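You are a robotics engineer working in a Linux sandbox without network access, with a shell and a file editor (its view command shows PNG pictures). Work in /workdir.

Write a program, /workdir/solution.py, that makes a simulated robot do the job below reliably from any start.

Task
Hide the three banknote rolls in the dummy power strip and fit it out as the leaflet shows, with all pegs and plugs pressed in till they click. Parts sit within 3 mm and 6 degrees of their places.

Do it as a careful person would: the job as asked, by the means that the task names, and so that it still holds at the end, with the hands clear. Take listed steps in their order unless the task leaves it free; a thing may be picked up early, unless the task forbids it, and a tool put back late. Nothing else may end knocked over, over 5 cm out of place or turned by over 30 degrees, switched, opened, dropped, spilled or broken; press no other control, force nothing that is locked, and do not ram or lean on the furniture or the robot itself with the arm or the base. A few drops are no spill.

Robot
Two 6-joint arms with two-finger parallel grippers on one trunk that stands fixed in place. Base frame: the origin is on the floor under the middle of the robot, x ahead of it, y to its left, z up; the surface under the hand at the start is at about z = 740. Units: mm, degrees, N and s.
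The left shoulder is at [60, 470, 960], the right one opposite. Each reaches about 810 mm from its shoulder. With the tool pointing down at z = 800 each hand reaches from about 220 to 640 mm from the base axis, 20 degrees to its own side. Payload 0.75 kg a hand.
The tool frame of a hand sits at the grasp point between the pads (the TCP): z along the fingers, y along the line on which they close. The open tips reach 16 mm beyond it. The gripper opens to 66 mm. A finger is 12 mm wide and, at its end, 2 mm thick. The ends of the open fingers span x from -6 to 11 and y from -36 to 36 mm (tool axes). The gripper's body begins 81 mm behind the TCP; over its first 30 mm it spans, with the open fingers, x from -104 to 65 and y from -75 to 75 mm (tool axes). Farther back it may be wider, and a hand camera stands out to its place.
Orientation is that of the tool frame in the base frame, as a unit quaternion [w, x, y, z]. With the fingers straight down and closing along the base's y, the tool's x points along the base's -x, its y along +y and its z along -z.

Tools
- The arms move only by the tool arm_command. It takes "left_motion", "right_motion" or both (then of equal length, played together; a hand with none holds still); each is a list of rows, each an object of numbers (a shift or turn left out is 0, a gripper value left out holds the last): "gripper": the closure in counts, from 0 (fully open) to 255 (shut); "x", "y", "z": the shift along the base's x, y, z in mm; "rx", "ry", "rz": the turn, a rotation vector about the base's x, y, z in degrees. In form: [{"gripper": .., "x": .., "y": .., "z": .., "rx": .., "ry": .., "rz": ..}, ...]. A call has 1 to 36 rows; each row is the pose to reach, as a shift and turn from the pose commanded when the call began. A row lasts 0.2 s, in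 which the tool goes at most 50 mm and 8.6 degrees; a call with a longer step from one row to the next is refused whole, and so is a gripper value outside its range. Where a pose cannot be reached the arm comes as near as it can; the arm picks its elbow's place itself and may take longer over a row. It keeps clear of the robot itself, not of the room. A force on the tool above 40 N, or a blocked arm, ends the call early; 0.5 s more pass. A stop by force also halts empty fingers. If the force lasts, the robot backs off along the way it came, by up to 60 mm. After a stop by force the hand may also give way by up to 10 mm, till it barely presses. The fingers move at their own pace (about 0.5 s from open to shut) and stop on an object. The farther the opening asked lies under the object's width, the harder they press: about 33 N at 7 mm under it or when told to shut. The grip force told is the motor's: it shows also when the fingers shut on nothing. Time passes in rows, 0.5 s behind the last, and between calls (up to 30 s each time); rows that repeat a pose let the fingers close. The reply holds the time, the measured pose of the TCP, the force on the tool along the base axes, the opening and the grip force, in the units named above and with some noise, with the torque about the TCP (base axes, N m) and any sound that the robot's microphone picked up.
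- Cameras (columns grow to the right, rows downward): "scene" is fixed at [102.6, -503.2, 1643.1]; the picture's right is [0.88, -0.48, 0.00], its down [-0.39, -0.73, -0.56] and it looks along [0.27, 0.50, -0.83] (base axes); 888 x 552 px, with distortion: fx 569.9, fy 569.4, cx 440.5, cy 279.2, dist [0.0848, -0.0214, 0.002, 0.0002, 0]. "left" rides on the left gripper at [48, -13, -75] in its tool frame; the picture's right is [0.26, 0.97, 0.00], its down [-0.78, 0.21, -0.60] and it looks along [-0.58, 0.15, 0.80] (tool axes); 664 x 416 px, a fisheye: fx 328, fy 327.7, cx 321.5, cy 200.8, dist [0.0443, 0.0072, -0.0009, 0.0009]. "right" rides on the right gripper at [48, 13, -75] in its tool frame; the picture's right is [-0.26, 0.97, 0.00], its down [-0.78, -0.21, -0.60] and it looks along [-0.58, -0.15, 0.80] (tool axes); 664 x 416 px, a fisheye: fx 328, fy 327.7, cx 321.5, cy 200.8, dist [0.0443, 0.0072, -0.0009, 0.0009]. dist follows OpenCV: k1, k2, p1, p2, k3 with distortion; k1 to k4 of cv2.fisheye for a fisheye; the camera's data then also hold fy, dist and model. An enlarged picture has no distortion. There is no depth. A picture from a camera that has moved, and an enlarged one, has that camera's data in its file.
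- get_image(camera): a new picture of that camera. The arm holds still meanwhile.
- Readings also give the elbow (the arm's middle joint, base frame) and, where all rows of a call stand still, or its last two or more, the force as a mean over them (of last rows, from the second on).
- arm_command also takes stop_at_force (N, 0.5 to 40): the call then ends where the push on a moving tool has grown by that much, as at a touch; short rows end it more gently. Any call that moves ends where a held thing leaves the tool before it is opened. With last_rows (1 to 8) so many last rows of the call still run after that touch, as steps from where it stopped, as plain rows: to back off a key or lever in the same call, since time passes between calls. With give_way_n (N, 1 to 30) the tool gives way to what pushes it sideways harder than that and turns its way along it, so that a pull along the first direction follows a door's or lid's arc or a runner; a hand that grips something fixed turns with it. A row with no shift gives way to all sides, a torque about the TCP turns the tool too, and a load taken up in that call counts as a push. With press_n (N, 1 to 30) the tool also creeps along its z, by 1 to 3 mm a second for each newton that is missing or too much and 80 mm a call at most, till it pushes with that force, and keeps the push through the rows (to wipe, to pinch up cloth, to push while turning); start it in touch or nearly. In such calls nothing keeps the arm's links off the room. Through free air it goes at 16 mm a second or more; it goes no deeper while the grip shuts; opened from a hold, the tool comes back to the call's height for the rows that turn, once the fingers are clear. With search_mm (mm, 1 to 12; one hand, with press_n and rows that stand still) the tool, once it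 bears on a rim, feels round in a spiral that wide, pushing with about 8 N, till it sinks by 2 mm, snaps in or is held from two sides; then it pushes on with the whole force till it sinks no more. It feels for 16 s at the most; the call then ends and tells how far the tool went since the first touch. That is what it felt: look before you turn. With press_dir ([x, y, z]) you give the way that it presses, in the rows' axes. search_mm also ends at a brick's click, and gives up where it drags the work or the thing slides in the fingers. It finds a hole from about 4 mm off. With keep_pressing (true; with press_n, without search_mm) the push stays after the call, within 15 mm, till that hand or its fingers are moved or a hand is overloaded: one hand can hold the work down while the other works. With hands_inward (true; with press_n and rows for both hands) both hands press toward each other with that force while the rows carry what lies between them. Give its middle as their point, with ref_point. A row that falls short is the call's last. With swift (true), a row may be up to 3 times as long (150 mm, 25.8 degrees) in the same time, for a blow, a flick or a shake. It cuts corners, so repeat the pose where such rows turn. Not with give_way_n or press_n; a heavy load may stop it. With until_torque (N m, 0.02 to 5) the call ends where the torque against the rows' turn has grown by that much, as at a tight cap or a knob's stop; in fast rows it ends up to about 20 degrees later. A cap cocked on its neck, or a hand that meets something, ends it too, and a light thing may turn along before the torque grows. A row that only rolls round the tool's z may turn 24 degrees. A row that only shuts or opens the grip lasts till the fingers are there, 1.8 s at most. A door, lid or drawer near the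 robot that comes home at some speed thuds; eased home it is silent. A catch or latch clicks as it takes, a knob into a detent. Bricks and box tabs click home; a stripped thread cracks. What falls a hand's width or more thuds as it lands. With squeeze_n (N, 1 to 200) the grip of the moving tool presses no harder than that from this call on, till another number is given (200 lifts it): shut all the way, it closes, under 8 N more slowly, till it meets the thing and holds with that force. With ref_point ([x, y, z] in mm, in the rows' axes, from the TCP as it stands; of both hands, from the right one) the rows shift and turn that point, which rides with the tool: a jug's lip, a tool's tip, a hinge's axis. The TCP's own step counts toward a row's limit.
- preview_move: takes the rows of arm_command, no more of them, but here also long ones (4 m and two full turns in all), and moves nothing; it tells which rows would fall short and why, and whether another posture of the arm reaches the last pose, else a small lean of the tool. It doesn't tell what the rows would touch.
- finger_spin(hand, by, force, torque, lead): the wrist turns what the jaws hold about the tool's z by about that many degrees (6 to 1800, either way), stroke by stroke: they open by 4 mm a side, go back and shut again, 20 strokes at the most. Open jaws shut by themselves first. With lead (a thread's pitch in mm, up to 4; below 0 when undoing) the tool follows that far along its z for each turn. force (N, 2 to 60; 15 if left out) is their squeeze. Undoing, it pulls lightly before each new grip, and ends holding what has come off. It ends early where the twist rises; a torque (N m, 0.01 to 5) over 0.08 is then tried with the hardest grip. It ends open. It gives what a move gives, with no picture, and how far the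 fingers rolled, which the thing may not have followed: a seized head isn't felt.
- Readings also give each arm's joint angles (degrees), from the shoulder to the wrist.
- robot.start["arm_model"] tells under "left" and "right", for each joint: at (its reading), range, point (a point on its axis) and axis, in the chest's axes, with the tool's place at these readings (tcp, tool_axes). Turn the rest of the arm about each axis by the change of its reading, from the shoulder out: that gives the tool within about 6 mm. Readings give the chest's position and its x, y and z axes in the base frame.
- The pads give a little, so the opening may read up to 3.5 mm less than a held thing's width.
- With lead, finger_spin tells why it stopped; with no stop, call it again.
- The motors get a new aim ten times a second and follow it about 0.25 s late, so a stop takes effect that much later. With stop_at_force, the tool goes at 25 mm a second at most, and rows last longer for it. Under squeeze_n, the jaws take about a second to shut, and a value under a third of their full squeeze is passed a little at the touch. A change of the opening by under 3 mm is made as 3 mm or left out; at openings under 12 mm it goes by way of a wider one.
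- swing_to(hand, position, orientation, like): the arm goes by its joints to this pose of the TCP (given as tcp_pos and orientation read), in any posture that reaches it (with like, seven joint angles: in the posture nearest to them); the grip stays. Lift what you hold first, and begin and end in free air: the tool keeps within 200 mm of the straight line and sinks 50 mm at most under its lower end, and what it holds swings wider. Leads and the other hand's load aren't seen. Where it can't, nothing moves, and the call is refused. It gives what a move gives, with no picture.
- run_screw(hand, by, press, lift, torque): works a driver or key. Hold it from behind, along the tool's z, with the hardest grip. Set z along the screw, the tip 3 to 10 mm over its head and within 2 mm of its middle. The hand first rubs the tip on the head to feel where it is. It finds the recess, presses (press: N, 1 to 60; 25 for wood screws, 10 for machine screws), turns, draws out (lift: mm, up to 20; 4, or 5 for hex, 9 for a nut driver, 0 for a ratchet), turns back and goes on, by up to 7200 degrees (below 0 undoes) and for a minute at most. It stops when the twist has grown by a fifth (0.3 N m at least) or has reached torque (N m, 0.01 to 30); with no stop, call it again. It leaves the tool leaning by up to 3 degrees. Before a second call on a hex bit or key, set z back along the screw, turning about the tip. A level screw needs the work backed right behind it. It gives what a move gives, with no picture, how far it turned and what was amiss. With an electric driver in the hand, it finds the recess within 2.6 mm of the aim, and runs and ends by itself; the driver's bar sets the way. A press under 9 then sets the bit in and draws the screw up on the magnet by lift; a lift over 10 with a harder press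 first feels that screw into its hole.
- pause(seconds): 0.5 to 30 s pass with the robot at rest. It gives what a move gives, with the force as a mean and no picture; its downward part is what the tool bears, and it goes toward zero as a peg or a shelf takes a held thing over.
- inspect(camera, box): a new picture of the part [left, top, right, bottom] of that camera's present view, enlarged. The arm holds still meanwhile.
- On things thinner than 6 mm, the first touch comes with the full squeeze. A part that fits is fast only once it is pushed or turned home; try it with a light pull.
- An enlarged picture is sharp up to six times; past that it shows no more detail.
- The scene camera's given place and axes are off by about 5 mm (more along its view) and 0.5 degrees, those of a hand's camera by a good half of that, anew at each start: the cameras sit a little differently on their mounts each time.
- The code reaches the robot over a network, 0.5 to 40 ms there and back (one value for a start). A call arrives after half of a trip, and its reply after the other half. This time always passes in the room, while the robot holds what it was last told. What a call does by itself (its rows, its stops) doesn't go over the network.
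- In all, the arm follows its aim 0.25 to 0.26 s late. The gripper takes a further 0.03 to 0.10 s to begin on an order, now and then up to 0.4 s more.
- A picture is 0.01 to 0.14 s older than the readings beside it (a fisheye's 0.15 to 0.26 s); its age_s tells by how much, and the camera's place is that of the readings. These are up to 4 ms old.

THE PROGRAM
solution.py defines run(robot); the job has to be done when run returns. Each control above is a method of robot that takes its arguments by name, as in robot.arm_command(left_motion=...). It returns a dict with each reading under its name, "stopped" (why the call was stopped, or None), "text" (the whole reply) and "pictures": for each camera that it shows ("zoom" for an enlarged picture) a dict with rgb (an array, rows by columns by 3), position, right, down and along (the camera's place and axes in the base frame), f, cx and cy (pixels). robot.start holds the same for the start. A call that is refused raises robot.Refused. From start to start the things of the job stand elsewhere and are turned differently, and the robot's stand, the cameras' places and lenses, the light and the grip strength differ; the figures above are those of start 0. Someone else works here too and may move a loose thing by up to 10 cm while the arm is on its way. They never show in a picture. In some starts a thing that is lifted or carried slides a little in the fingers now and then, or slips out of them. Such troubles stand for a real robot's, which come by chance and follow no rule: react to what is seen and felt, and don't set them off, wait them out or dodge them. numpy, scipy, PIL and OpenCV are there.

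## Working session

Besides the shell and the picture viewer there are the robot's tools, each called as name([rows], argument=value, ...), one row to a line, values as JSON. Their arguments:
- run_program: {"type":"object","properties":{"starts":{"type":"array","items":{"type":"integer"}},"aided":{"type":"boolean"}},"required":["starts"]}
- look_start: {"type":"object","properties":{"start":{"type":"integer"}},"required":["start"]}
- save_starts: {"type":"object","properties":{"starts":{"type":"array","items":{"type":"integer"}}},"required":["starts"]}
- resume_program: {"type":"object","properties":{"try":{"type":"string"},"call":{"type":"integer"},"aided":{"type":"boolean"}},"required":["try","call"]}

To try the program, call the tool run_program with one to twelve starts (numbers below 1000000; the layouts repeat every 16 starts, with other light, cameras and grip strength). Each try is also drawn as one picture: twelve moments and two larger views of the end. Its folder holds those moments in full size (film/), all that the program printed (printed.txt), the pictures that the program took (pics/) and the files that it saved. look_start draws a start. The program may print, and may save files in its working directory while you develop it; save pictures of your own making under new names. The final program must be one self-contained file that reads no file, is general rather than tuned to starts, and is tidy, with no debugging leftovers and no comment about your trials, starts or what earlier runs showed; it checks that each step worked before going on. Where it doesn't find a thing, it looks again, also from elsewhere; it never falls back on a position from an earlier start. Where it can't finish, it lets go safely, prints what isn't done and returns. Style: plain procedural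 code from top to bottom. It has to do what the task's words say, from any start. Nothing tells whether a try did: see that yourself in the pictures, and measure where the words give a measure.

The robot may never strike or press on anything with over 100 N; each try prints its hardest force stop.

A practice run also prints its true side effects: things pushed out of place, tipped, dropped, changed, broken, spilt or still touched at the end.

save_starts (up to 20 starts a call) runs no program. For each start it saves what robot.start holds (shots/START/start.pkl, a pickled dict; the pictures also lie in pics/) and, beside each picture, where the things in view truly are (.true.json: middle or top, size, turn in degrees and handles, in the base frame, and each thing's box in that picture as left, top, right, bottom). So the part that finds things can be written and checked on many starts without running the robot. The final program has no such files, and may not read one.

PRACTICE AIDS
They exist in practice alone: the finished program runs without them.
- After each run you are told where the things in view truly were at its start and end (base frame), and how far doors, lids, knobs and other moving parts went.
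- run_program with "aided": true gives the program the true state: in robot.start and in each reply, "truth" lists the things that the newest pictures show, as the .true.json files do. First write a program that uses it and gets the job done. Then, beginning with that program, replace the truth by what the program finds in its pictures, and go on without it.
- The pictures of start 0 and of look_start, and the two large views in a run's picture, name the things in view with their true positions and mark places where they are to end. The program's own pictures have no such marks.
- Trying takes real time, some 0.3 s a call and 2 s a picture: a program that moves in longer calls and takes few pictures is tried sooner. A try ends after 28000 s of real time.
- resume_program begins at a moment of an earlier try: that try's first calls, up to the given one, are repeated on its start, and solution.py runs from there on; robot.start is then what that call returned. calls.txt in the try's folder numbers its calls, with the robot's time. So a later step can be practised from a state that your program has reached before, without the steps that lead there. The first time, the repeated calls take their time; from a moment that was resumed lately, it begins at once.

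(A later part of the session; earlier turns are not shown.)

```bash
cd /workdir; cat src/h_find.py
```

```text
# ---------------------------------------------------------------- finding the parts

FLAT = spread(2.5, 2.5, 0.4, 0.7, 0.7, 6)
LEANING = spread(3, 3, 4, 7, 7, 6)
BOARD_TINT = {}
TABLE_TOP = grid(np.arange(-290, 330, 4), np.arange(-560, 620, 4), [0])


def colour_gains(view):
    """For each pixel of the picture at half size and each colour, from -1 (surely not it) to 1 (surely it)."""
    if 'gains' not in view:
        logs = np.log(cv2.resize(view['rgb'], None, fx=0.5, fy=0.5, interpolation=cv2.INTER_AREA) + 10)
        faces = visible_faces(view, [BOARD], screens_for()[1:])
        faces = faces[faces[:, 6] == COLOURS.index('board')]
        if len(faces) > 12 or view['camera'] not in BOARD_TINT:
            BOARD_TINT[view['camera']] = np.median(sample(logs, project(view, faces[:, :3]) / 2), 0)
        red, green, blue = np.moveaxis(logs - BOARD_TINT[view['camera']], -1, 0)
        features = red - green, blue - green, (red + green + blue) / 3
        fits = np.array([-4 * np.log1p(sum(((f - m) / s) ** 2 for f, m, s in zip(features, tint, tint[3:])) / 6)
                         - float(np.log(np.prod(tint[3:]))) for tint in TINTS.values()])
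        view['gains'] = np.tanh((fits - fits.max(0) + 2) / 1.5)
    return view['gains']


def agreement(view, bodies, screens, blur, moves=np.zeros((1, 2))):
    """How well the bodies' colours and edges agree with the picture, for each move (pixels) of them.

    Returns the mean for the colours, the area seen, the mean for the edges and the length seen.
    """
    faces, edges, gains = visible_faces(view, bodies, screens), visible_edges(view, bodies, screens), colour_gains(view)
    pixels, across = edge_pixels(view, edges)
    colour = gains[(faces[:, 6].astype(int),) + cells(gains[0], (project(view, faces[:, :3]) + moves[:, None]) / 2 - 0.25)]
    area, outline = faces[:, 7].sum() + 1e-6, edges[:, 6].sum() + 1e-6
    return colour @ faces[:, 7] / area, area, on_edges(view, pixels + moves[:, None], across, blur) @ edges[:, 6] / outline, outline


def merit(colour, area, edge, outline):
    return colour * area + 12 * (edge - 0.4) * outline


def screens_before(view, point, radius, screens):
    """The solids that reach into the line of sight to the ball round the point, as one body, and the view without its own."""
    colour_gains(view)
    edge_distances(view)
    corners, planes = solids_of(screens + view['screens'])
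    eye, centres = view['pose'][:3, 3], corners.mean(1)
    share = np.clip((centres - eye) @ (point - eye) / length(point - eye) ** 2, 0, 1)
    near = length(eye + share[:, None] * (point - eye) - centres) < radius + length(corners - centres[:, None]).max(1)
    return [({'corners': corners[near], 'planes': planes[near]}, frame())], dict(view, screens=[])


def level(pose):
    """The pose laid flat at the height of the board."""
    return shift(pose[:2, 3], 0) @ turn(EZ, np.degrees(np.arctan2(pose[1, 0], pose[0, 0])))


def ground(points, inset=0):
    """The height of the board or the table under the points; a rim of the board as wide as the inset counts as table."""
    return np.where((np.abs(points[..., 0] + 75) < 159 - inset) & (np.abs(points[..., 1]) < 419 - inset), 0.0, TABLE)


def shows(view, points):
    """Which points are in the picture, near enough and not behind the robot or the leaflet."""
    eye = view['pose'][:3, 3]
    shown = in_picture(view, points) & (length(points - eye) < 420)
    shown[shown] = ~hidden(points[shown], eye, view['screens'] + [(LEAFLET, ROBOT['leaflet'])])
    return shown


def views_of(part, point, views):
    """The few views that show the place best."""
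    around = point + 0.7 * part['radius'] * grid((-1, 0, 1), (-1, 0, 1), [0])
    worths = np.array([shows(view, around).mean() ** 2 * pixels_per_mm(view, point) for view in views])
    return [views[k] for k in np.argsort(-worths)[:3] if worths[k] > 0.25 * worths.max()]


def likely_spots(part, colour, views, raised_up):
    """Places on the ground, or on top of other things, where a colour of the part shows that nothing known explains."""
    heights, floor = height_map(part)[map_cells(TABLE_TOP)], ground(TABLE_TOP)
    spots = TABLE_TOP + np.outer(heights if raised_up else floor, EZ)
    middles = spots + apply(part['rests'][0], part['middle'])
    alike = [body(other) for other in placed_parts(part) if colour in other['shape']['faces'][:, 6] or other['name'] == 'deck']
    alike += [(BASE, frame())] * (COLOURS[colour] in ('white', 'black'))
    total, count = np.zeros((2, len(spots)), np.float32)
    for view in views:
        gains, eye = colour_gains(view), view['pose'][:3, 3]
        shown = np.nonzero(view['shown'])[0]
        pixels = cells(gains[0], project(view, middles[shown]) / 2)
        gain = gains[colour][pixels].clip(0)
        if COLOURS[colour] == 'white':
            gain *= np.where(floor[shown] < 0, 0.6, 1) * (1.3 - 0.5 * gains[COLOURS.index('grey')][pixels].clip(0))
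        some = middles[shown[gain > 0]]
        gain[gain > 0] *= ~hidden(some + 60 * unit(some - eye), eye, alike + view['screens'] + [(LEAFLET, ROBOT['leaflet'])])
        total[shown] += gain
        count[shown] += 1
    gain = (total / (count + 0.3)).reshape(len(set(TABLE_TOP[:, 0])), -1)
    size = np.sqrt(np.sum(part['shape']['faces'][part['shape']['faces'][:, 6] == colour, 7])) / 28
    blobs = cv2.GaussianBlur(gain, (0, 0), size) - 0.8 * cv2.GaussianBlur(gain, (0, 0), 3 * size)
    peaks = ((blobs == cv2.dilate(blobs, np.ones((9, 9)))) & (blobs > 0.05)).ravel()
    peaks &= (heights < 65) & ((heights > floor + 1) == raised_up) & (spots[:, 0] > ROBOT['stand'][0, 3] + 200)
    return list(zip(blobs.ravel()[peaks], spots[peaks]))


def over_the_edge(part, pose, eye):
    """The pose tilted as the part comes to rest across the board's edge, in a list; none if it does not lie there."""
    points, middle = apply(pose, part['shape']['faces'][:, :3]), apply(pose, part['middle'])
    if np.ptp(ground(points)) == 0 or points[:, 2].min() > 2:
        return []
    steps = grid([0], [0], [0], range(-24, 25, 3), range(-24, 25, 3), [0])
    tilted = (points - middle) @ np.swapaxes(Rotation.from_rotvec(steps[:, 3:], degrees=True).as_matrix(), 1, 2) + middle
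    lifts = np.max(ground(tilted) - tilted[..., 2], 1)
    best = np.argmin(lifts + length(steps) / 50)
    return [shift((eye - middle) * lifts[best] / (eye - middle)[2]) @ motion(middle, steps[best]) @ pose]


def rough_poses(part, view, spot, screens, count):
    """The resting poses near the spot that agree best with the view."""
    middle = spot + apply(part['rests'][0], part['middle'])
    offsets = grid(*[np.arange(-15, 16, 3)] * 2, [0])
    moves = project(view, middle + offsets) - project(view, middle)
    screens, view = screens_before(view, middle, part['radius'], screens)
    found = []
    for k, rest in enumerate(part['rests']):
        folds = len(part['twins']) if abs(rest[2, 2]) > 0.999 else 1
        for yaw in np.arange(0, 360 / folds, 15):
            pose = shift(spot) @ turn(EZ, yaw) @ rest
            merits = merit(*agreement(view, [(part['shape'], pose)], screens, 2 * pixels_per_mm(view, middle), moves))
            found.append((merits.max() * (1 - 0.1 * (k > 0)), shift(offsets[np.argmax(merits)]) @ pose))
    poses = [pose for _, pose in sorted(found, key=lambda pair: -pair[0])[:count]]
    return poses + [tilted for pose in poses for tilted in over_the_edge(part, pose, view['pose'][:3, 3])]


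def rating(part, pose, views, screens):
    """The merit of the pose, how much of the part is in view and the quality (up to 1) of the match."""
    faces, moves = moved_samples(pose, part['shape']['faces']), grid(*[(0, -1.2, 1.2) if len(views) > 1 else (0,)] * 2)
    sums, seen = np.zeros(4), 0
    for view in views:
        blur, eye = max(1.3, 0.8 * pixels_per_mm(view, pose[:3, 3])), view['pose'][:3, 3]
        colour, area, edge, outline = agreement(view, [(part['shape'], pose)], screens, blur, moves)
        sums += colour.max() * area, area, edge.max() * outline, outline
        sight = unit(eye - faces[:, :3])
        outer = ~hidden(faces[:, :3] + 1.5 * sight, eye, [(part['shape'], pose)])
        seen = max(seen, area / (1 + np.sum(faces[:, 7] * np.sum(sight * faces[:, 3:6], 1).clip(0) * outer)))
    colour, edge = sums[0] / sums[1], sums[2] / sums[3]
    return merit(colour, sums[1], edge, sums[3]), seen, 0.4 * colour + 0.6 * (edge - 0.3) / 0.55


def fitted(part, views, guess, screens, kind):
    """Fit the part from one guess, with one kind of doubt. Returns a dict of its pose, doubt and rating.

    A view shows distance poorly, so a pose that has sunk into the ground is drawn up along the line of sight.
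    """
    doubt = kind + roll_doubt(part, guess)
    covariance = doubt + views[0]['doubt'] / len(views)
    step = fit(views, [(part['shape'], guess)], screens, guess[:3, 3], covariance)[0]
    worth, seen, quality = rating(part, nudged(guess, step), views, screens)
    pose = nudged(guess, doubt @ np.linalg.solve(covariance, step))
    points, sight = apply(pose, part['points']), unit(views[0]['pose'][:3, 3] - pose[:3, 3])
    sunk = np.clip(np.max(ground(points, 4) - points[:, 2]), 0, 4)
    credit = np.clip(quality / 0.86, 0, 1) ** 2 * (0.94 if kind is LEANING else 1) * (0.88 if pose[2, 2] < -0.7 else 1)
    return {'merit': worth - abs(worth) * (1 - credit), 'seen': seen, 'quality': quality,
            'pose': shift(sight * sunk / max(sight[2], 0.6)) @ pose, 'guess': guess, 'doubt': doubt, 'kind': kind}


def best_of(part, views, guesses, screens, kinds=(FLAT, LEANING)):
    """Fit each guess and keep the best; a square part is also tried a quarter turn on, and right side up."""
    results = []
    for kind in kinds[:2 if part['sites'] else 1]:
        results += [fitted(part, views, guess, screens, kind) for guess in guesses]
        results.sort(key=lambda result: -result['merit'])
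        guesses = [result['guess'] for result in results[:3]]
    if part['square']:
        pose, kind = results[0]['pose'], results[0]['kind']
        pose = pose @ motion(part['middle'], np.array([0, 0, 0, 180 * (pose[2, 2] < -0.7), 0, 0]))
        results += [fitted(part, views, pose @ turn(EZ, angle), screens, kind) for angle in (0, 90)]
    return max(results, key=lambda result: result['merit'])


def certainty(result):
    return result['quality'] * min(1, result['seen'] / 0.5) if result else 0


def is_vacant(part, pose):
    """Whether no other part is known to lie there."""
    middle = apply(pose, part['middle'])
    return all(length(apply(other['pose'], other['middle']) - middle) > min(part['radius'], other['radius'], 25) * 0.85
               for other in placed_parts(part) if other['sites'] and part['sites'])


def seat_guesses(part):
    """The ways in which the part may stand in its seat, if it was last near that."""
    seat = seat_pose(part)
    ready = part['under'] is None or PARTS[part['under']]['seated']
    near = part['last'] is not None and length(part['last'][:2, 3] - seat[:2, 3]) < 60
    return [shift(0, 0, height) @ seat for height in np.arange(0, part['depth'] - 2, 6) if ready and near and part['sites']]


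def search(part, views):
    """Look for the part in the views. Returns the best result, which may be a poor one, or None."""
    screens, results = screens_for(part), []
    homes = [pose for pose in [part['last']] + part['homes'] if pose is not None and is_vacant(part, pose)]
    for pose in homes:
        some = views_of(part, apply(pose, part['middle']), views)
        if some and (pose is part['last'] or rating(part, pose, some, screens)[2] > 0.1):
            results.append(best_of(part, some, [pose], screens))
    some = [] if part['sites'] else views_of(part, homes[0][:3, 3], views)
    if some and not any(certainty(result) > 0.7 for result in results):
        guesses = [shift(offset) @ level(homes[0]) for offset in grid(range(-75, 76, 25), range(-100, 101, 25), [0])]
        rough = best_of(part, some[:1], guesses, screens, [spread(10, 10, 0.5, 0.3, 0.3, 3)])
        results.append(best_of(part, some, [rough['pose']], screens))
    for raised_up in (False, True) if part['sites'] else ():
        spots = [pair for colour in part['colours'] for pair in likely_spots(part, colour, views, raised_up)]
        for _, spot in sorted(spots, key=lambda pair: -pair[0])[:4]:
            some = views_of(part, spot + 10 * EZ, views)
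            if some and not any(certainty(result) > 0.85 - 0.2 * raised_up for result in results):
                results.append(best_of(part, some, rough_poses(part, some[0], spot, screens, 6), screens))
    heights, middles = height_map(part), [apply(result['pose'], part['middle']) for result in results]
    results = [result for result, middle in zip(results, middles)
               if not part['sites'] or heights[map_cells(middle)] < middle[2] and is_vacant(part, result['pose'])]
    some = views_of(part, apply(seat_pose(part), part['middle']), views) if seat_guesses(part) else []
    if some:
        results.append(best_of(part, some, seat_guesses(part), screens))
    return max(results, key=certainty, default=None)


def nearest_twin(part, pose, aim):
    """Of the poses in which the part looks the same, the one whose turn is nearest to the aim's."""
    twins = list(part['twins']) + [turn(EX, 180) @ twin for twin in part['twins'] if part['name'].startswith('roll')]
    return max((pose @ twin for twin in twins), key=lambda pose: np.sum(pose[:3, :3] * aim[:3, :3]))


def adopt(part, result):
    """Take the result as the part's pose, in the one of its look-alike turns that is nearest to the last pose."""
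    last = next(pose for pose in [part['last']] + part['homes'] + [frame()] if pose is not None)
    part['pose'] = part['last'] = nearest_twin(part, result['pose'], last)
    part['doubt'] = result['doubt']


def lose(part):
    part.update(last=part['last'] if part['pose'] is None else part['pose'], pose=None, seated=False)


def clear_for(hand, pose):
    """Park the other hand unless it is far from where this one goes."""
    there = tool_pose(other(hand))[:3, 3]
    if SIDE[hand] * (pose[1, 3] - there[1]) < 380 or SIDE[hand] * (tool_pose(hand)[1, 3] - there[1]) < 380:
        park(other(hand))


def look_from(hand, pose):
    clear_for(hand, pose)
    travel(hand, pose, width=66)
    view = look(hand)
    view['shown'] = shows(view, TABLE_TOP + 10 * EZ)
    return view


def look_round(wanted, views):
    """Add the view that shows the most of the wanted places which the views have not shown well yet."""
    rows = len(set(TABLE_TOP[:, 0]))
    for view in views:
        wanted = wanted * (1 - 0.65 * cv2.erode(view['shown'].reshape(rows, -1).astype(np.uint8), np.ones((9, 9))).ravel())
    worth = np.zeros(MAP_SIZE, np.float32)
    worth[map_cells(TABLE_TOP)] = wanted * (height_map()[map_cells(TABLE_TOP)] < 65)
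    worth = cv2.blur(worth, (6, 6))
    turns = np.array([turn(EZ, yaw) @ turn(EY, tilt) @ DOWNWARD for yaw in range(0, 360, 45) for tilt in (-30, -10, 10)])
    poses = np.concatenate([shift(place) @ turns for place in grid(range(-240, 161, 80), range(-440, 441, 80), [190])])
    poses = poses[headroom(widened(height_map(), 14), poses, gripper_points(66, True)) > 30]
    gains = []
    for hand in HANDS:
        cameras = poses @ ARM[hand]['camera']
        rays = ARM[hand]['rays'] @ np.swapaxes(cameras[:, :3, :3], 1, 2)
        ranges = cameras[:, 2:3, 3] / np.maximum(-rays[..., 2], 0.1)
        hits = cameras[:, None, :3, 3] + rays * ranges[..., None]
        gains.append(np.sum(worth[map_cells(hits)] * ranges * (ranges < 400), 1) / (1 + strain(hand, poses) / 2))
    k, best = np.unravel_index(np.argmax(gains), np.shape(gains))
    views.append(look_from(HANDS[k], poses[best]))


def assign(parts, views, least):
    """Adopt the poses found for the parts, the surest first, so that no part is taken for another."""
    results = {part['name']: search(part, views) for part in parts if part['pose'] is None}
    while any(certainty(result) > least for result in results.values()):
        part = PARTS[max(results, key=lambda name: certainty(results[name]))]
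        say('   found', part['name'], results[part['name']]['quality'], results[part['name']]['seen'], results[part['name']]['pose'][:3, 3])
        adopt(part, results.pop(part['name']))
        for name, result in results.items():
            if result and not is_vacant(PARTS[name], result['pose']):
                results[name] = search(PARTS[name], views)


def look_for(parts, views, rounds):
    """Look round, with so many views in each round, until all the parts are found; first where they were last."""
    wanted = np.where((np.abs(TABLE_TOP[:, 0] + 60) < 210) & (np.abs(TABLE_TOP[:, 1]) < 450), 1, 0.25)
    if len(parts) == 1 and parts[0]['last'] is not None:
        wanted = wanted + 12 * np.exp(-(length(TABLE_TOP[:, :2] - parts[0]['last'][:2, 3]) / 110) ** 2)
    for k, count in enumerate(rounds):
        for _ in range(count):
            look_round(wanted, views)
        assign([part for part in parts if not part['sites']], views, 0.6)
        assign(parts, views, 0.65 if k + 1 < len(rounds) else 0.5)
        if all(part['pose'] is not None for part in parts):
            break


def survey():
    """Find all the parts that are neither seated nor held."""
    loose = [part for part in PARTS.values() if not part['seated'] and not holders(part)]
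    for part in loose:
        lose(part)
    look_for(loose, [], (14, 4, 4))


def locate(part):
    """Make sure of the part's pose from close by, and look for it if it has gone. Returns whether it is found.

    The look comes from the side that shows the part's pins or holes; a poor match gets a second look from elsewhere.
    """
    views = []
    for again in range(4):
        if part['pose'] is None:
            look_for([part], views, (2, 2, 4, 4, 4))
        if part['pose'] is None:
            return False
        middle, telling = apply(part['pose'], part['middle']), part['pose'][:3, 2] * (-1 if part['clicks'] else 1)
        slant = 0.6 * telling * (1, 1, 0) + 0.4 * min(2, again + part['setbacks']) * unit(RANDOM.normal(size=3) * (1, 1, 0))
        cost, hand, pose = min((viewpoint(hand, middle, 75 if part['sites'] else 150, unit(EZ + slant)) for hand in HANDS),
                               key=lambda choice: choice[0])
        if cost == np.inf:
            return True
        views.append(look_from(hand, pose))
        result = recognise(part, views[-1])
        say('   close', part['name'], result['quality'], result['seen'])
        if certainty(result) < 0.55:
            lose(part)
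            result = search(part, views[-1:])
        if certainty(result) > 0.55:
            adopt(part, result)
            observe(part, views[-1])
            if length(apply(part['pose'], part['middle']) - middle) < 25 and certainty(result) > 0.8 - 0.1 * again:
                return True
    return part['pose'] is not None


def recognise(part, view):
    """The best of the part's supposed pose and of the other ways in which it may rest at that place."""
    screens, guesses = screens_for(part), [part['pose']] + seat_guesses(part)
    result = best_of(part, [view], guesses, screens)
    if not part['sites'] or in_mouth(part, result['pose']) and certainty(result) > 0.65:
        return result
    middle, lowest = apply(part['pose'], part['middle']), apply(part['pose'], part['points'])[:, 2].min()
    spot = np.r_[middle[:2], ground(middle) if lowest < 4 else lowest]
    return best_of(part, [view], guesses + rough_poses(part, view, spot, screens, 6), screens)
```

```bash
cd /workdir; cat src/d_kinematics.py src/e_arms.py
```

```text
# ---------------------------------------------------------------- arm kinematics

HANDS = ('left', 'right')
SIDE = {'left': 1, 'right': -1}
ARM = {}
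DOWNWARD = frame(np.diag([-1.0, 1, -1]))


def learn_links(hand, reading):
    model = reading['arm_model'][hand]
    points, angles = np.array(model['point']), model['at']
    upper = points[3] - points[1]
    ARM[hand] = {'shoulder': points[1] + np.round(reading['chest position']),
                 'upper': length(upper), 'fore': length(points[5] - points[3]),
                 'tool': length(model['tcp'] - points[5]),
                 'crook': np.degrees(np.arctan2(np.hypot(*upper[:2]), upper[2])) - angles[1]}


def spin(axis, degrees):
    """Rotation matrices about a coordinate axis (0, 1 or 2) for an array of angles."""
    c, s = np.cos(np.radians(degrees)), np.sin(np.radians(degrees))
    i, j = (axis + 1) % 3, (axis + 2) % 3
    rot = np.zeros(np.shape(degrees) + (3, 3))
    rot[..., axis, axis], rot[..., i, i], rot[..., j, j], rot[..., j, i], rot[..., i, j] = 1, c, c, s, -s
    return rot


def chain(hand, q):
    """Tool pose, joint axes and a point on each axis, for the joint angles q."""
    arm, side = ARM[hand], SIDE[hand]
    waist = spin(2, -side * q[0])
    elbow = arm['shoulder'] + arm['upper'] * (waist @ spin(1, q[1] + arm['crook']))[:, 2]
    fore = waist @ spin(1, q[1] + q[2] - 90)
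    wrist = elbow + arm['fore'] * fore[:, 0]
    rolled = fore @ spin(0, -side * q[3])
    tool = rolled @ spin(1, q[4]) @ spin(0, -side * q[5]) @ spin(1, 90)
    axes = [-side * EZ, waist[:, 1], waist[:, 1], -side * fore[:, 0], rolled[:, 1], -side * tool[:, 2]]
    points = [arm['shoulder'], arm['shoulder'], elbow, wrist, wrist, wrist]
    return frame(tool, wrist + arm['tool'] * tool[:, 2]), np.array(axes), np.array(points)


def forward(hand, q):
    return chain(hand, q)[0]


def jacobian(hand, q, point=None):
    """Shift (mm) of the point and turn (degrees) of the tool per degree of each joint."""
    pose, axes, points = chain(hand, q)
    lever = (pose[:3, 3] if point is None else point) - points
    return np.vstack([np.radians(np.cross(axes, lever)).T, axes.T])


def backward(hand, poses):
    """Joint angles (elbow up, wrist bent downward) for an array of tool poses, and the reach to spare."""
    arm, side = ARM[hand], SIDE[hand]
    wrist = poses[..., :3, 3] - arm['tool'] * poses[..., :3, 2] - arm['shoulder']
    level, span = np.hypot(wrist[..., 0], wrist[..., 1]), length(wrist)
    a, b = arm['upper'], arm['fore']
    bend = np.degrees(np.arccos(np.clip((span ** 2 - a * a - b * b) / (2 * a * b), -1, 1)))
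    lift = np.degrees(np.arccos(np.clip((span ** 2 + a * a - b * b) / (2 * a * span), -1, 1)))
    azimuth = np.degrees(np.arctan2(wrist[..., 1], wrist[..., 0]))
    shoulder = np.degrees(np.arctan2(level, wrist[..., 2])) - lift - arm['crook']
    elbow = bend + arm['crook']
    fore = spin(2, azimuth) @ spin(1, shoulder + elbow - 90)
    rest = np.swapaxes(fore, -1, -2) @ poses[..., :3, :3] @ spin(1, -90)
    pitch = np.degrees(np.arccos(np.clip(rest[..., 0, 0], -1, 1)))
    roll_a = np.degrees(np.arctan2(rest[..., 1, 0], -rest[..., 2, 0]))
    roll_b = np.degrees(np.arctan2(rest[..., 0, 1], rest[..., 0, 2]))
    return np.stack([-side * azimuth, shoulder, elbow, -side * roll_a, pitch, -side * roll_b], -1), a + b - span


def read_pose(hand, reading):
    w, x, y, z = reading[hand + '_orientation']
    return frame(Rotation.from_quat([x, y, z, w]).as_matrix(), reading[hand + '_tcp_pos'])


def read_joints(hand, reading):
    """The joint readings, sharpened with the finer reading of the tool's place."""
    q = np.delete(reading[hand + '_joint angles'], 2)
    weights = np.array([0.5, 0.5, 0.5, 1, 1, 1])
    slope = jacobian(hand, q) * weights[:, None]
    miss = step_between(forward(hand, q), read_pose(hand, reading)) * weights
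    return q + np.linalg.solve(slope.T @ slope + np.eye(6), slope.T @ miss)


# ---------------------------------------------------------------- where the hands truly are
# The readings err by the stand's place, by joint offsets, by the joints' flex under gravity and by a small
# local rest. A Kalman filter learns these errors from every picture of a hand's camera.

ROBOT = {}
PLACE, OFFSETS, FLEX, LOCAL = (slice(k, k + 6) for k in range(0, 24, 6))
ERROR_MEANS = np.r_[np.zeros(12), 0, -0.3, 0.5, 1.7, 1.7, 0, np.zeros(6)]
ERROR_SIGMAS = np.r_[8, 7, 7, 0.3, 0.3, 0.5, 0.9, 0.9, 0.8, 2.3, 1.4, 2.5, 0, 0.7, 0.7, 0.8, 1, 0, 0.9, 0.9, 0.9, 0.25, 0.25, 0.25]


def levers(hand, q):
    """The lever of the hand's weight about each joint, as a share of a link's length."""
    pose, axes, points = chain(hand, q)
    return -np.cross(axes, apply(pose, (0, 0, -110)) - points)[:, 2] / 300


def stand_pose(hand):
    return motion(np.zeros(3), ARM[hand]['error'][PLACE]) @ ROBOT['stand']


def bent(hand, q):
    error = ARM[hand]['error']
    return q + error[OFFSETS] + error[FLEX] * levers(hand, q)


def tool_pose(hand, q=None):
    """The true pose of the tool in the board's frame, for the joint readings q or else the present ones."""
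    q = ARM[hand]['joints'] if q is None else q
    return nudged(stand_pose(hand) @ forward(hand, bent(hand, q)), ARM[hand]['error'][LOCAL])


def joints_for(hand, pose):
    true = backward(hand, inverse(stand_pose(hand)) @ nudged(pose, -ARM[hand]['error'][LOCAL]))[0]
    q = true
    for _ in range(3):
        q = q + true - bent(hand, q)
    return q


def carried(lever):
    """How a step about one point reads about another point, which lies the lever away from it."""
    return np.block([[np.eye(3), np.radians(np.cross(np.eye(3), lever)).T], [np.zeros((3, 3)), np.eye(3)]])


def error_slopes(hand, point):
    """The tool's step about the point per unit of each error."""
    q = ARM[hand]['joints']
    joints = jacobian(hand, bent(hand, q), apply(inverse(stand_pose(hand)), point))
    return np.hstack([carried(point), joints, joints * levers(hand, q), carried(point - tool_pose(hand)[:3, 3])])


def add_doubt(hand, which, mm, degrees):
    ARM[hand]['doubt'][which, which] += spread(mm, degrees)


def take_readings(reply):
    ROBOT['clock'] = reply['clock']
    for hand in HANDS:
        arm, q = ARM[hand], read_joints(hand, reply)
        keep = np.ones(24)
        keep[LOCAL] = np.exp(-length(q - arm['joints']) / 40)
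        arm['error'] = arm['error'] * keep
        arm['doubt'] = arm['doubt'] * np.outer(keep, keep) + np.diag((1 - keep ** 2) * ERROR_SIGMAS ** 2)
        arm['joints'], arm['width'] = q, reply[hand + '_grip_width']
        arm['wrench'] = np.r_[reply.get(hand + '_mean force', reply[hand + '_ft_force']), 1000 * np.array(reply[hand + '_moment'])]


def learn_arms(start):
    for hand in HANDS:
        learn_links(hand, start)
        q = read_joints(hand, start)
        ARM[hand].update(joints=q, aim=q + sag(hand, q), error=ERROR_MEANS, doubt=np.diag(ERROR_SIGMAS ** 2), load=None,
                         camera=inverse(forward(hand, q)) @ new_view(start['pictures'][hand])['pose'],
                         width=start[hand + '_grip_width'])


def gripper_bodies(pose, width):
    return [(PALM, pose)] + [(FINGERS[side], pose @ shift(0, side * width / 2, 0)) for side in (-1, 1)]


def link_bodies(hand, q):
    _, axes, points = chain(hand, bent(hand, q))
    bodies = [(LENS, tool_pose(hand, q))]
    for start, end in ((points[1], points[2]), (points[2], points[3])):
        along = unit(end - start)
        bodies.append((LINK, stand_pose(hand) @ frame(np.c_[along, axes[1], np.cross(along, axes[1])], start)))
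    return bodies


def robot_bodies(camera):
    """What of the robot can stand in the way of that camera."""
    bodies = [(STAND, ROBOT['stand'])]
    for hand in HANDS:
        bodies += gripper_bodies(tool_pose(hand), ARM[hand]['width'])[camera == hand:]
        bodies += link_bodies(hand, ARM[hand]['joints']) if camera != hand else []
    return bodies


# ---------------------------------------------------------------- moving the arms
# A joint stays put until its aim leads it by more than its friction, so each aim is set that much ahead.

FRICTION = np.array([0.18, 0.17, 0.38, 0.15, 0.27, 0.21])
LOAD_FRICTION = np.array([0, 0.63, 0.13, 0, 0, 0])
CREEP = np.array([0.1, 0.02, 0.15, 0.04, 0.12, 0.1])
SAG = np.array([0, -0.75, -0.3, 0, 0, 0])
ROW_KEYS = ('x', 'y', 'z', 'rx', 'ry', 'rz')


class Setback(Exception):
    """A step did not work out, so the hands back off and it is taken up anew."""


def call(control, **arguments):
    """Use a control of the robot, take its readings and count the clicks that it heard."""
    try:
        reply = getattr(ROBOT['api'], control)(**arguments)
    except ROBOT['api'].Refused as refusal:
        raise Setback(str(refusal))
    heard = ' '.join(line for line in reply['text'].splitlines() if line.startswith('heard'))
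    ROBOT['clicks'] += 'snap' in heard or 'click' in heard
    if control == 'arm_command':
        take_readings(reply)
    return reply


def sag(hand, q):
    return SAG * levers(hand, q)


def play(hand, q=None):
    """By how much each joint's aim may differ from it before it moves."""
    return FRICTION + LOAD_FRICTION * np.abs(levers(hand, ARM[hand]['joints'] if q is None else q))


def lead(hand):
    """By how much each joint's aim is ahead of it."""
    arm = ARM[hand]
    return arm['aim'] - arm['joints'] - sag(hand, arm['joints'])


def idle_lead(hand):
    return lead(hand).clip(-play(hand), play(hand))


def learn_lead(hand, before, gain):
    """After a move in free air, the joints that turned are at the end of their play and the others within it."""
    turned = ARM[hand]['joints'] - before
    surely = np.clip((np.abs(turned) - CREEP * play(hand)) / 0.3, 0, 1)
    ARM[hand]['aim'] = ARM[hand]['aim'] + gain * (surely * np.sign(turned) * play(hand) * (1 - CREEP)
                                                  + (1 - surely) * idle_lead(hand) - lead(hand))


def closure(width):
    """The gripper's counts for an opening."""
    return int(round(np.interp(width, [0, 5.9, 18.9, 35, 50, 66], [255, 230, 180, 120, 60, 0])))


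def command(poses, width=None, **options):
    """Send each hand its list of aims, given as poses in the robot's base frame. Returns why it stopped, or None."""
    for first in range(0, len(next(iter(poses.values()))), 36):
        for hand, path in poses.items():
            start = forward(hand, ARM[hand]['aim'])
            rows = [dict(zip(ROW_KEYS, step_between(start, pose).round(3).tolist())) for pose in path[first:first + 36]]
            if width is not None:
                rows[0]['gripper'] = closure(width)
            options[hand + '_motion'] = rows
        stopped = call('arm_command', **options)['stopped']
        for hand, path in poses.items():
            ARM[hand]['aim'] = ARM[hand]['joints'] if stopped else backward(hand, path[first:first + 36][-1])[0]
        if stopped and 'left the tool' in stopped:
            raise Setback('it slipped out of the fingers')
        if stopped:
            return stopped
    return None


def follow(paths, width=None, pace=1.0):
    """Take each hand through its joint waypoints, in free air."""
    aims, before = {}, {}
    for hand, path in paths.items():
        q, ahead, aims[hand] = ARM[hand]['joints'], lead(hand).clip(-play(hand), play(hand)) / play(hand), [ARM[hand]['aim']]
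        for goal in path:
            ahead = np.where(np.abs(goal - q) > 0.03, np.sign(goal - q), ahead)
            aims[hand] += [p + sag(hand, p) + ahead * play(hand, p) for p in np.linspace(q, goal, 2 + int(length(goal - q) / 8))]
            q = goal
        before[hand] = np.where((q - ARM[hand]['joints']) * ahead > 1.5, ahead, 0)
    spans = {}
    for hand, path in aims.items():
        poses = [forward(hand, aim) for aim in path]
        spans[hand] = np.cumsum([0] + [1e-6 + max(*distance(a, b) / (40, 7), np.abs(p - q).max() / 7)
                                       for a, b, p, q in zip(poses, poses[1:], path, path[1:])])
    longest = max(span[-1] for span in spans.values()) / pace
    speeds = np.minimum(1, 0.2 * np.minimum(2 * np.arange(1, 4 + int(longest + 1)), np.arange(3 + int(longest + 1), 0, -1)))
    shares = np.r_[np.cumsum(speeds) / speeds.sum(), 1, 1]
    stopped = command({hand: [forward(hand, np.array([np.interp(share * spans[hand][-1], spans[hand], column)
                                                      for column in np.transpose(aims[hand])])) for share in shares]
                       for hand in paths}, width)
    if stopped:
        raise Setback(stopped)
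    for hand in paths:
        learn_lead(hand, ARM[hand]['joints'] - before[hand], 1)


def straight(goals, **options):
    """Move each tool on a straight line to its goal."""
    steps = {hand: step_between(tool_pose(hand), goal) for hand, goal in goals.items()}
    count = 1 + int(max(length(step) for step in steps.values()) / 15)
    follow({hand: [joints_for(hand, nudged(tool_pose(hand), step * k / count)) for k in range(1, count + 1)]
            for hand, step in steps.items()}, **options)


def nudge(goals, spots, free=True):
    """Bring a spot of each tool (in its own frame) to where it is at the goal, by a pure shift of the aim.

    Small turns of the aim are not followed well, so the shift is solved from how the joints take up their play.
    """
    poses, before = {}, {hand: ARM[hand]['joints'] for hand in goals}
    for hand, goal in goals.items():
        q, ahead, spot, slack = before[hand], lead(hand), apply(tool_pose(hand), spots[hand]), play(hand)
        wanted = apply(goal, spots[hand]) - spot
        slopes = jacobian(hand, bent(hand, q), apply(inverse(stand_pose(hand)), spot))[:3]
        turns = np.linalg.inv(jacobian(hand, ARM[hand]['aim']))[:, :3]
        wanted, offsets = wanted * min(1, 15 / (length(wanted) + 1e-6)), np.zeros((1, 3))
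        for scatter in (4 + length(wanted) / 2) * 0.62 ** np.arange(12):
            offsets = np.vstack([offsets, offsets[RANDOM.integers(len(offsets), size=400)] + scatter * RANDOM.normal(size=(400, 3))])
            after = ahead + offsets @ turns.T
            moves = after - (1 - CREEP) * after.clip(-slack, slack)
            costs = length((moves @ slopes.T - wanted) * (1, 1, 0.5)) ** 2 + 0.15 * length(moves * length(slopes.T)) + 0.002 * length(offsets) ** 2 / (1 + length(wanted))
            offsets = offsets[np.argsort(costs)[:10]]
        poses[hand] = [shift(offsets[0]) @ forward(hand, ARM[hand]['aim'])] * 4
    stopped = command(poses)
    for hand in goals if free and not stopped else ():
        learn_lead(hand, before[hand], 0.6)
    return not stopped


def misses(goals, spots):
    return np.array([apply(tool_pose(hand), spots[hand]) - apply(goal, spots[hand]) for hand, goal in goals.items()])


def settle(goals, spots, tolerance, tries=5):
    """Nudge the spots until each is within the tolerance of its goal; a miss in height counts less."""
    for _ in range(tries):
        off = [hand for hand, miss in zip(goals, misses(goals, spots)) if length(miss * (1, 1, 0.35)) > tolerance]
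        if not off or not nudge({hand: goals[hand] for hand in off}, spots):
            break
    return length(misses(goals, spots) * (1, 1, 0.35)).max()


def set_width(hands, width, **options):
    command({hand: [forward(hand, ARM[hand]['aim'])] * 4 for hand in hands}, width, **options)


# ---------------------------------------------------------------- pushing
# Under a push each joint lags behind its aim, and it bends a little more than its reading shows.

STIFFNESS = np.radians([110, 240, 215, 50, 50, 10])
GIVE = np.array([0.03, 0.005, 0.025, 0.42, 0.42, 0.5])
PUSH_STEPS = (4, 4, 4, 3, 3, 2, 2, 2, 2, 0, 2, 2, 0)


def skid(hand):
    """How far (x, y) the tool skids for each mm that its aim goes below what it bears on."""
    slopes = jacobian(hand, ARM[hand]['joints'])[:3]
    compliance = slopes / STIFFNESS @ slopes[2]
    return compliance[:2] / compliance[2]


def relax(hands, spring=0.0):
    """Take back what the aims lead by and the joints will spring back by, so that the hands stop pushing."""
    aims = {hand: ARM[hand]['aim'] - lead(hand) + 0.5 * idle_lead(hand) - spring for hand in hands}
    command({hand: [forward(hand, aim) for aim in np.linspace(ARM[hand]['aim'], aims[hand], 6)[[1, 2, 3, 4, 5, 5]]] for hand in hands})


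def bear_down(hand, goal, spot):
    """Push a spot of the tool straight down toward its goal, harder and harder until it clicks. Returns whether it did.

    The aims make up for the bending, so that the tool keeps its place and its turn. A step without more force rocks it.
    """
    clicks, force, torques, trim = ROBOT['clicks'], 0.0, np.zeros(6), np.zeros(6)
    for step in PUSH_STEPS:
        q = ARM[hand]['joints']
        height = (apply(tool_pose(hand, q - GIVE * torques), spot) - apply(goal, spot))[2]
        say('   push', force, 'read', ARM[hand]['wrench'] * [1, 1, 1, .001, .001, .001], 'off', apply(tool_pose(hand, q - GIVE * torques), spot) - apply(goal, spot), step_between(goal, tool_pose(hand, q - GIVE * torques))[3:], 'trim', trim)
        if ROBOT['clicks'] > clicks or height < -7:
            break
        trim = np.clip(trim + 0.6 * (force > 0) * (joints_for(hand, shift(0, 0, height) @ goal) + GIVE * torques - q), -2, 2)
        force += np.clip((38 - length(ARM[hand]['wrench'][:3])) / 1.3, -1, step)
        torques = -np.degrees(jacobian(hand, q, apply(forward(hand, q), spot))[2]) * force / 1000
        wanted = joints_for(hand, shift(0, 0, height - 1) @ goal) + GIVE * torques
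        aim = wanted + trim + sag(hand, q) + torques / STIFFNESS + play(hand) * np.tanh((wanted - q) / 0.12)
        poses = [forward(hand, p) for p in np.linspace(ARM[hand]['aim'], aim, 4)[1:]]
        rocks = [motion(apply(poses[-1], spot), np.r_[0, 0, 0, 2.5 * np.cos(a), 2.5 * np.sin(a), 0]) @ poses[-1] for a in np.arange(14) / 2]
        if command({hand: poses + rocks * (step == 0) + poses[-1:] * 3}):
            break
    relax([hand], GIVE * torques + 0.5 * idle_lead(hand))
    for side in HANDS:
        add_doubt(side, PLACE, 1, 0.1)
    return ROBOT['clicks'] > clicks
```

```bash
cd /workdir; cat src/f_look.py src/g_space.py
```

```text
# ---------------------------------------------------------------- looking
# A part is a dict of its shape, its pose (None while it is lost) and the covariance of that pose.

PARTS = {}


def body(part):
    return part['shape'], part['pose']


def placed_parts(*but):
    """The parts that lie somewhere known."""
    but = but + tuple(ARM[hand]['load'] for hand in HANDS)
    return [part for part in PARTS.values() if part['pose'] is not None and not any(part is other for other in but)]


def screens_for(*parts):
    """Everything that may hide these parts."""
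    return [BOARD] + [body(other) for other in PARTS.values()
                      if other['pose'] is not None and not any(other is part for part in parts)]


def tempered(information, mm=0.15, degrees=0.1):
    """The information, limited by how true the shapes are."""
    return information @ np.linalg.inv(np.eye(6) + spread(mm, degrees) @ information)


def roll_doubt(part, pose):
    """The doubt about a round plug's turn about its own axis, which only its pins show."""
    axis = np.r_[0, 0, 0, pose[:3, 2]]
    return part['round'] * 10 ** 2 * np.outer(axis, axis)


def narrowed(covariance, information):
    return covariance @ np.linalg.inv(np.eye(6) + information @ covariance)


def place_view(hand, view):
    view.update(pose=tool_pose(hand) @ ARM[hand]['camera'], screens=robot_bodies(hand), camera=hand)
    if ARM[hand]['load'] is not None:
        ARM[hand]['load']['pose'] = tool_pose(hand) @ ARM[hand]['grip']
    return view


def holders(part):
    return [hand for hand in HANDS if ARM[hand]['load'] is part]


def hand_view(hand):
    return place_view(hand, new_view(call('get_image', camera=hand)['pictures'][hand]))


def hand_doubt(hand, point):
    slopes = error_slopes(hand, point)
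    return slopes @ ARM[hand]['doubt'] @ slopes.T


def correct_hand(hand, pivot, step, information, covariance):
    """Take the hand's share of a fitted step; the covariance is that of the hand and the fitted bodies together."""
    arm = ARM[hand]
    gain = arm['doubt'] @ error_slopes(hand, pivot).T
    weights = np.linalg.solve(covariance + 1e-9 * np.eye(6), step)
    pose = inverse(motion(pivot, hand_doubt(hand, pivot) @ weights)) @ tool_pose(hand)
    arm['error'] = arm['error'] - gain @ weights
    arm['error'][LOCAL] += step_between(tool_pose(hand), pose)
    arm['doubt'] = arm['doubt'] - gain @ information @ np.linalg.inv(np.eye(6) + covariance @ information) @ gain.T


def take_bearings(hand, view, *but):
    """Correct the hand's pose by the board and the seated parts in the view. Returns the share that matched."""
    known = [part for part in placed_parts(*but) if part['seated']]
    bodies, pivot, best = [BOARD] + [body(part) for part in known], tool_pose(hand)[:3, 3], None
    for mm, degrees in ((0, 0), (4, 1)):
        covariance = hand_doubt(hand, pivot) + spread(mm, degrees)
        step, information, count, share = fit([view], bodies, screens_for(*known)[1:], pivot, covariance)
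        if best is None or share > best[0] + 0.15:
            best = share, step, information, covariance, mm, degrees
        if share > 0.55 or count < 60:
            break
    share, step, information, covariance, mm, degrees = best
    if share > 0.35 and count > 25:
        add_doubt(hand, LOCAL, mm, degrees)
        correct_hand(hand, pivot, step, tempered(information), covariance)
        place_view(hand, view)
    return share


def look(hand, *but):
    view = hand_view(hand)
    take_bearings(hand, view, *but)
    view['doubt'] = hand_doubt(hand, apply(view['pose'], (0, 0, 150)))
    return view


def observe(part, view):
    """Sharpen the pose of a lying part, and of the hand whose view it is."""
    hand, pivot = view['camera'], part['pose'][:3, 3]
    doubt = part['doubt'] + spread(0.3, 0.3, 0.1, 0.1, 0.1, 0.5)
    covariance = doubt + hand_doubt(hand, pivot)
    step, information, _, _ = fit([view], [body(part)], screens_for(part), pivot, covariance)
    seen, information = inverse(view['pose']) @ nudged(part['pose'], step), tempered(information, 0.2, 0.3)
    correct_hand(hand, pivot, step, information, covariance)
    part['pose'] = place_view(hand, view)['pose'] @ seen
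    part['doubt'] = doubt - doubt @ information @ np.linalg.inv(np.eye(6) + covariance @ information) @ doubt


def calibrate_camera(hand, picture):
    """Find how the camera sits on the hand from pictures of its open fingers, and the rays along which it sees past them."""
    arm, views = ARM[hand], [new_view(picture)]
    pivot, fingers = arm['camera'][:3, 3], [(finger_lines(arm['width']), frame())]
    for roll in (0, 45, -45):
        follow({hand: [HOME + (0, 0, 0, 0, 0, roll)]})
        views = [dict(view, pose=arm['camera'], screens=[]) for view in views + [hand_view(hand)]]
        step, _, _, share = max((fit(views, fingers, [], pivot, spread(4.5, 0.3)) for _ in range(10)), key=lambda found: found[3])
        say('   camera', hand, share, step)
        if share > 0.9:
            break
    if share > 0.4:
        arm['camera'] = inverse(motion(pivot, step)) @ arm['camera']
    rays = unit(RANDOM.normal(size=(2500, 3)))
    ends = apply(arm['camera'], 250 * rays[:, None] + 15 * grid((-1, 1), (-1, 1), [0])).reshape(-1, 3)
    clear = in_picture(views[0], ends) & ~hidden(ends, pivot, gripper_bodies(frame(), 66)[1:])
    arm['rays'] = rays[clear.reshape(-1, 4).all(1)]


def find_board(picture):
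    """Place the robot's base frame and the leaflet in the board's frame by a picture of the scene camera."""
    view, best = new_view(picture), None
    camera, bodies = view['pose'], [BOARD, (PARTS['deck']['shape'], PARTS['deck']['homes'][0])]
    for _ in range(5):
        ROBOT['stand'] = stand = shift(-528, -50, -748)
        for covariance in (spread(60, 60, 6, 0.6, 0.6, 1.5), spread(2, 0.3)):
            view['pose'] = stand @ camera
            step, _, _, share = fit([view], bodies, [], np.zeros(3), covariance)
            ROBOT['stand'] = stand = inverse(motion(np.zeros(3), step)) @ stand
            view['screens'] = robot_bodies('scene')
        if best is None or share > best[0]:
            best = share, stand, view['screens']
        if share > 0.65:
            break
        view['screens'] = []
    share, stand, view['screens'] = best
    view['pose'] = stand @ camera
    ROBOT['stand'] = motion(view['pose'][:3, 3], np.r_[0, 0, 0, step_between(stand, frame())[3:5], 0]) @ stand
    find_leaflet(view)
    ROBOT.pop('heights', None)
    return share > 0.5


def find_leaflet(view):
    guess, best = shift(135, 10, TABLE) @ turn(EY, 32), (0.0, None)
    for _ in range(4):
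        step, _, _, share = fit([view], [(LEAFLET, guess)], [], guess[:3, 3], spread(22, 45, 1.5, 0.3, 2.5, 4))
        best = max(best, (share, nudged(guess, step)), key=lambda pair: pair[0])
        if best[0] > 0.75:
            break
    ROBOT['leaflet'] = best[1] if best[0] > 0.45 else shift(100, 10, TABLE) @ turn(EY, 28)


# ---------------------------------------------------------------- free space

CELL = 2.0
MAP_CORNER = np.array([-800.0, -760.0])
MAP_SIZE = (620, 740)


def map_cells(points):
    cell = ((points[..., :2] - MAP_CORNER) / CELL).astype(np.int32)
    return cell[..., 0].clip(0, MAP_SIZE[0] - 1), cell[..., 1].clip(0, MAP_SIZE[1] - 1)


def draw_heights(heights, bodies):
    for corners, planes in zip(*solids_of(bodies)):
        cell = np.stack(map_cells(corners), 1)
        low, high = cell.min(0), cell.max(0) + 1
        mask = cv2.fillConvexPoly(np.zeros(high - low, np.uint8), cv2.convexHull(np.ascontiguousarray((cell - low)[:, ::-1])), 1)
        x, y = (MAP_CORNER[k] + CELL * (np.arange(low[k], high[k]) + 0.5) for k in (0, 1))
        top = np.full(mask.shape, corners[:, 2].max())
        for a, b, c, d in planes[planes[:, 2] > 0.3]:
            top = np.minimum(top, -(a * x[:, None] + b * y + d) / c)
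        patch = heights[low[0]:high[0], low[1]:high[1]]
        patch[:] = np.where(mask > 0, np.maximum(patch, top), patch)
    return heights


def height_map(*but):
    """The height of everything but these parts and the held ones."""
    if 'heights' not in ROBOT:
        room = [BOARD, (LEAFLET, ROBOT['leaflet']), (STAND, ROBOT['stand']), (WALL, frame())]
        ROBOT['heights'] = draw_heights(np.full(MAP_SIZE, TABLE, np.float32), room)
    bodies = [body(part) for part in placed_parts(*but)]
    return draw_heights(ROBOT['heights'].copy(), bodies) if bodies else ROBOT['heights'].copy()


def widened(heights, mm):
    size = 2 * int(round(mm / CELL)) + 1
    return cv2.dilate(heights, cv2.getStructuringElement(cv2.MORPH_ELLIPSE, (size, size)))


def skin(shape, pitch, margin=0.0):
    """Points on the surface of a shape whose solids have eight corners each, blown up by the margin."""
    points = []
    for corners in shape['corners'][:, :8]:
        corners = (corners + margin * np.sign(corners - corners.mean(0))).reshape(2, 2, 2, 3)
        counts = [2 + int(length(np.diff(corners, axis=k)).max() / pitch) for k in range(3)]
        shares = grid(*[np.linspace(0, 1, count) for count in counts])
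        weights = np.stack([1 - shares, shares], -1)[np.any(shares % 1 == 0, 1)]
        points.append(np.einsum('ni,nj,nk,ijkl->nl', weights[:, 0], weights[:, 1], weights[:, 2], corners))
    return np.vstack(points)


FINGER_SKIN = np.vstack([skin({'corners': FINGERS[1]['corners'][:1]}, 5.5), skin({'corners': FINGERS[1]['corners'][1:]}, 14, 1.5)])
PALM_SKIN = np.vstack([skin(PALM, 30, 4), skin(LENS, 24, 3)])
PALM_CORNERS = np.vstack([skin(PALM, 200, 4), skin(LENS, 200, 3)])


def gripper_points(width, rough=False):
    finger, palm = (FINGERS[1]['corners'][:, :8].reshape(-1, 3), PALM_CORNERS) if rough else (FINGER_SKIN, PALM_SKIN)
    finger = finger + (0, width / 2, 0)
    return np.vstack([finger, finger * (1, -1, 1), palm])


def headroom(heights, poses, points):
    """For each pose, the least height of the points above the map."""
    moved = points.astype(np.float32) @ np.swapaxes(poses[..., :3, :3], -1, -2).astype(np.float32)
    moved += poses[..., None, :3, 3].astype(np.float32)
    return np.min(moved[..., 2] - heights[map_cells(moved)], -1)


def strain(hand, poses, slack=0):
    """How awkward each tool pose is for the arm; infinite where a joint passes its bounds by more than the slack."""
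    q = backward(hand, inverse(stand_pose(hand)) @ poses)[0]
    margins = np.stack([q[..., 0] + 45, 95 - q[..., 0], q[..., 1] + 30, 69.5 - q[..., 1], 168 - q[..., 2], 165 - np.abs(q[..., 3]),
                        q[..., 4] - 14, 120 - q[..., 4], 165 - np.abs(q[..., 5]), 1.2 * (q[..., 2] - 33)], -1)
    cost = np.sum(np.square(np.clip(1 - margins / 25, 0, 1)), -1) * 0.4 + np.abs(q[..., 3]) / 600 + np.abs(q[..., 5]) / 900
    return np.where((margins.min(-1) > -slack) & (q[..., 1] < 70.3), cost + np.maximum(0, q[..., 1] - 67.5) / 2, np.inf)


def hand_points(hand):
    """Points of the gripper and of what it holds, in the tool's frame."""
    arm = ARM[hand]
    held = [] if arm['load'] is None else [apply(arm['grip'], np.vstack([arm['load']['points'], arm['load']['shape']['faces'][:, :3]]))]
    return np.vstack([gripper_points(arm['width'])] + held)


def raised(hand, pose, height):
    """Joint angles for the pose lifted by the height, drawn in toward the shoulder where the reach ends."""
    pose = shift(0, 0, height) @ pose
    for _ in range(int(height / 6)):
        if joints_for(hand, pose)[2] > 42:
            break
        pose = shift(3 * unit((apply(stand_pose(hand), ARM[hand]['shoulder']) - pose[:3, 3]) * (1, 1, 0))) @ pose
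    return joints_for(hand, pose)


def route(hand, goal):
    """Joint waypoints to the goal, as low as the things on the way allow."""
    heights, points, start = widened(height_map(), 8), hand_points(hand), tool_pose(hand)
    best = None
    for level, homeward in itertools.product((0, 45, 70, 100, 140, 190, 250), (0, 0.4)):
        path = [raised(hand, pose, max(0, level - pose[2, 3])) for pose in (start, goal)]
        path.insert(1, (1 - homeward) * np.mean(path, 0) + homeward * HOME)
        count = 3 + int(length(path[2] - path[0]) / 5)
        poses = np.array([tool_pose(hand, q) for a, b in zip(path, path[1:]) for q in np.linspace(a, b, count)])
        away = np.minimum(length(poses[:, :2, 3] - start[:2, 3]), length(poses[:, :2, 3] - goal[:2, 3]))
        slack = np.min(headroom(heights, poses, points) - np.minimum(22, 4 + away / 2))
        if best is None or slack > best[0]:
            best = slack, level, path
        if slack > 0:
            break
    _, level, path = best
    rise, fall = ([raised(hand, pose, height) for height in np.arange(0, level - pose[2, 3], 25)] for pose in (start, goal))
    return rise[1:] + path + fall[::-1]


def travel(hand, goal, **options):
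    follow({hand: route(hand, goal)}, **options)


HOME = np.array([25.0, -15, 100, 0, 85, 0])


def park(hand):
    if length(ARM[hand]['joints'] - HOME) > 5:
        travel(hand, tool_pose(hand, HOME))


def other(hand):
    return HANDS[1 - HANDS.index(hand)]


def viewpoint(hand, point, gap, direction=EZ):
    """A free pose from which the hand's camera looks at the point from about that direction, and its cost."""
    poses = np.array([shift(point) @ turn(EZ, yaw) @ turn(EY, -tilt) @ DOWNWARD for yaw in range(0, 360, 20) for tilt in range(-50, 51, 10)])
    poses = np.concatenate([poses @ shift(5, 0, -gap - more) for more in (0, 40, 90, 150)])
    cameras = poses[:, :3, :3] @ ARM[hand]['camera'][:3, 3] + poses[:, :3, 3]
    costs = strain(hand, poses) + 4 * (1 - unit(cameras - point) @ direction) + length(cameras - point) / 150
    costs[headroom(widened(height_map(), 14), poses, gripper_points(66)) < 25] = np.inf
    return costs.min(), hand, poses[np.argmin(costs)]
```

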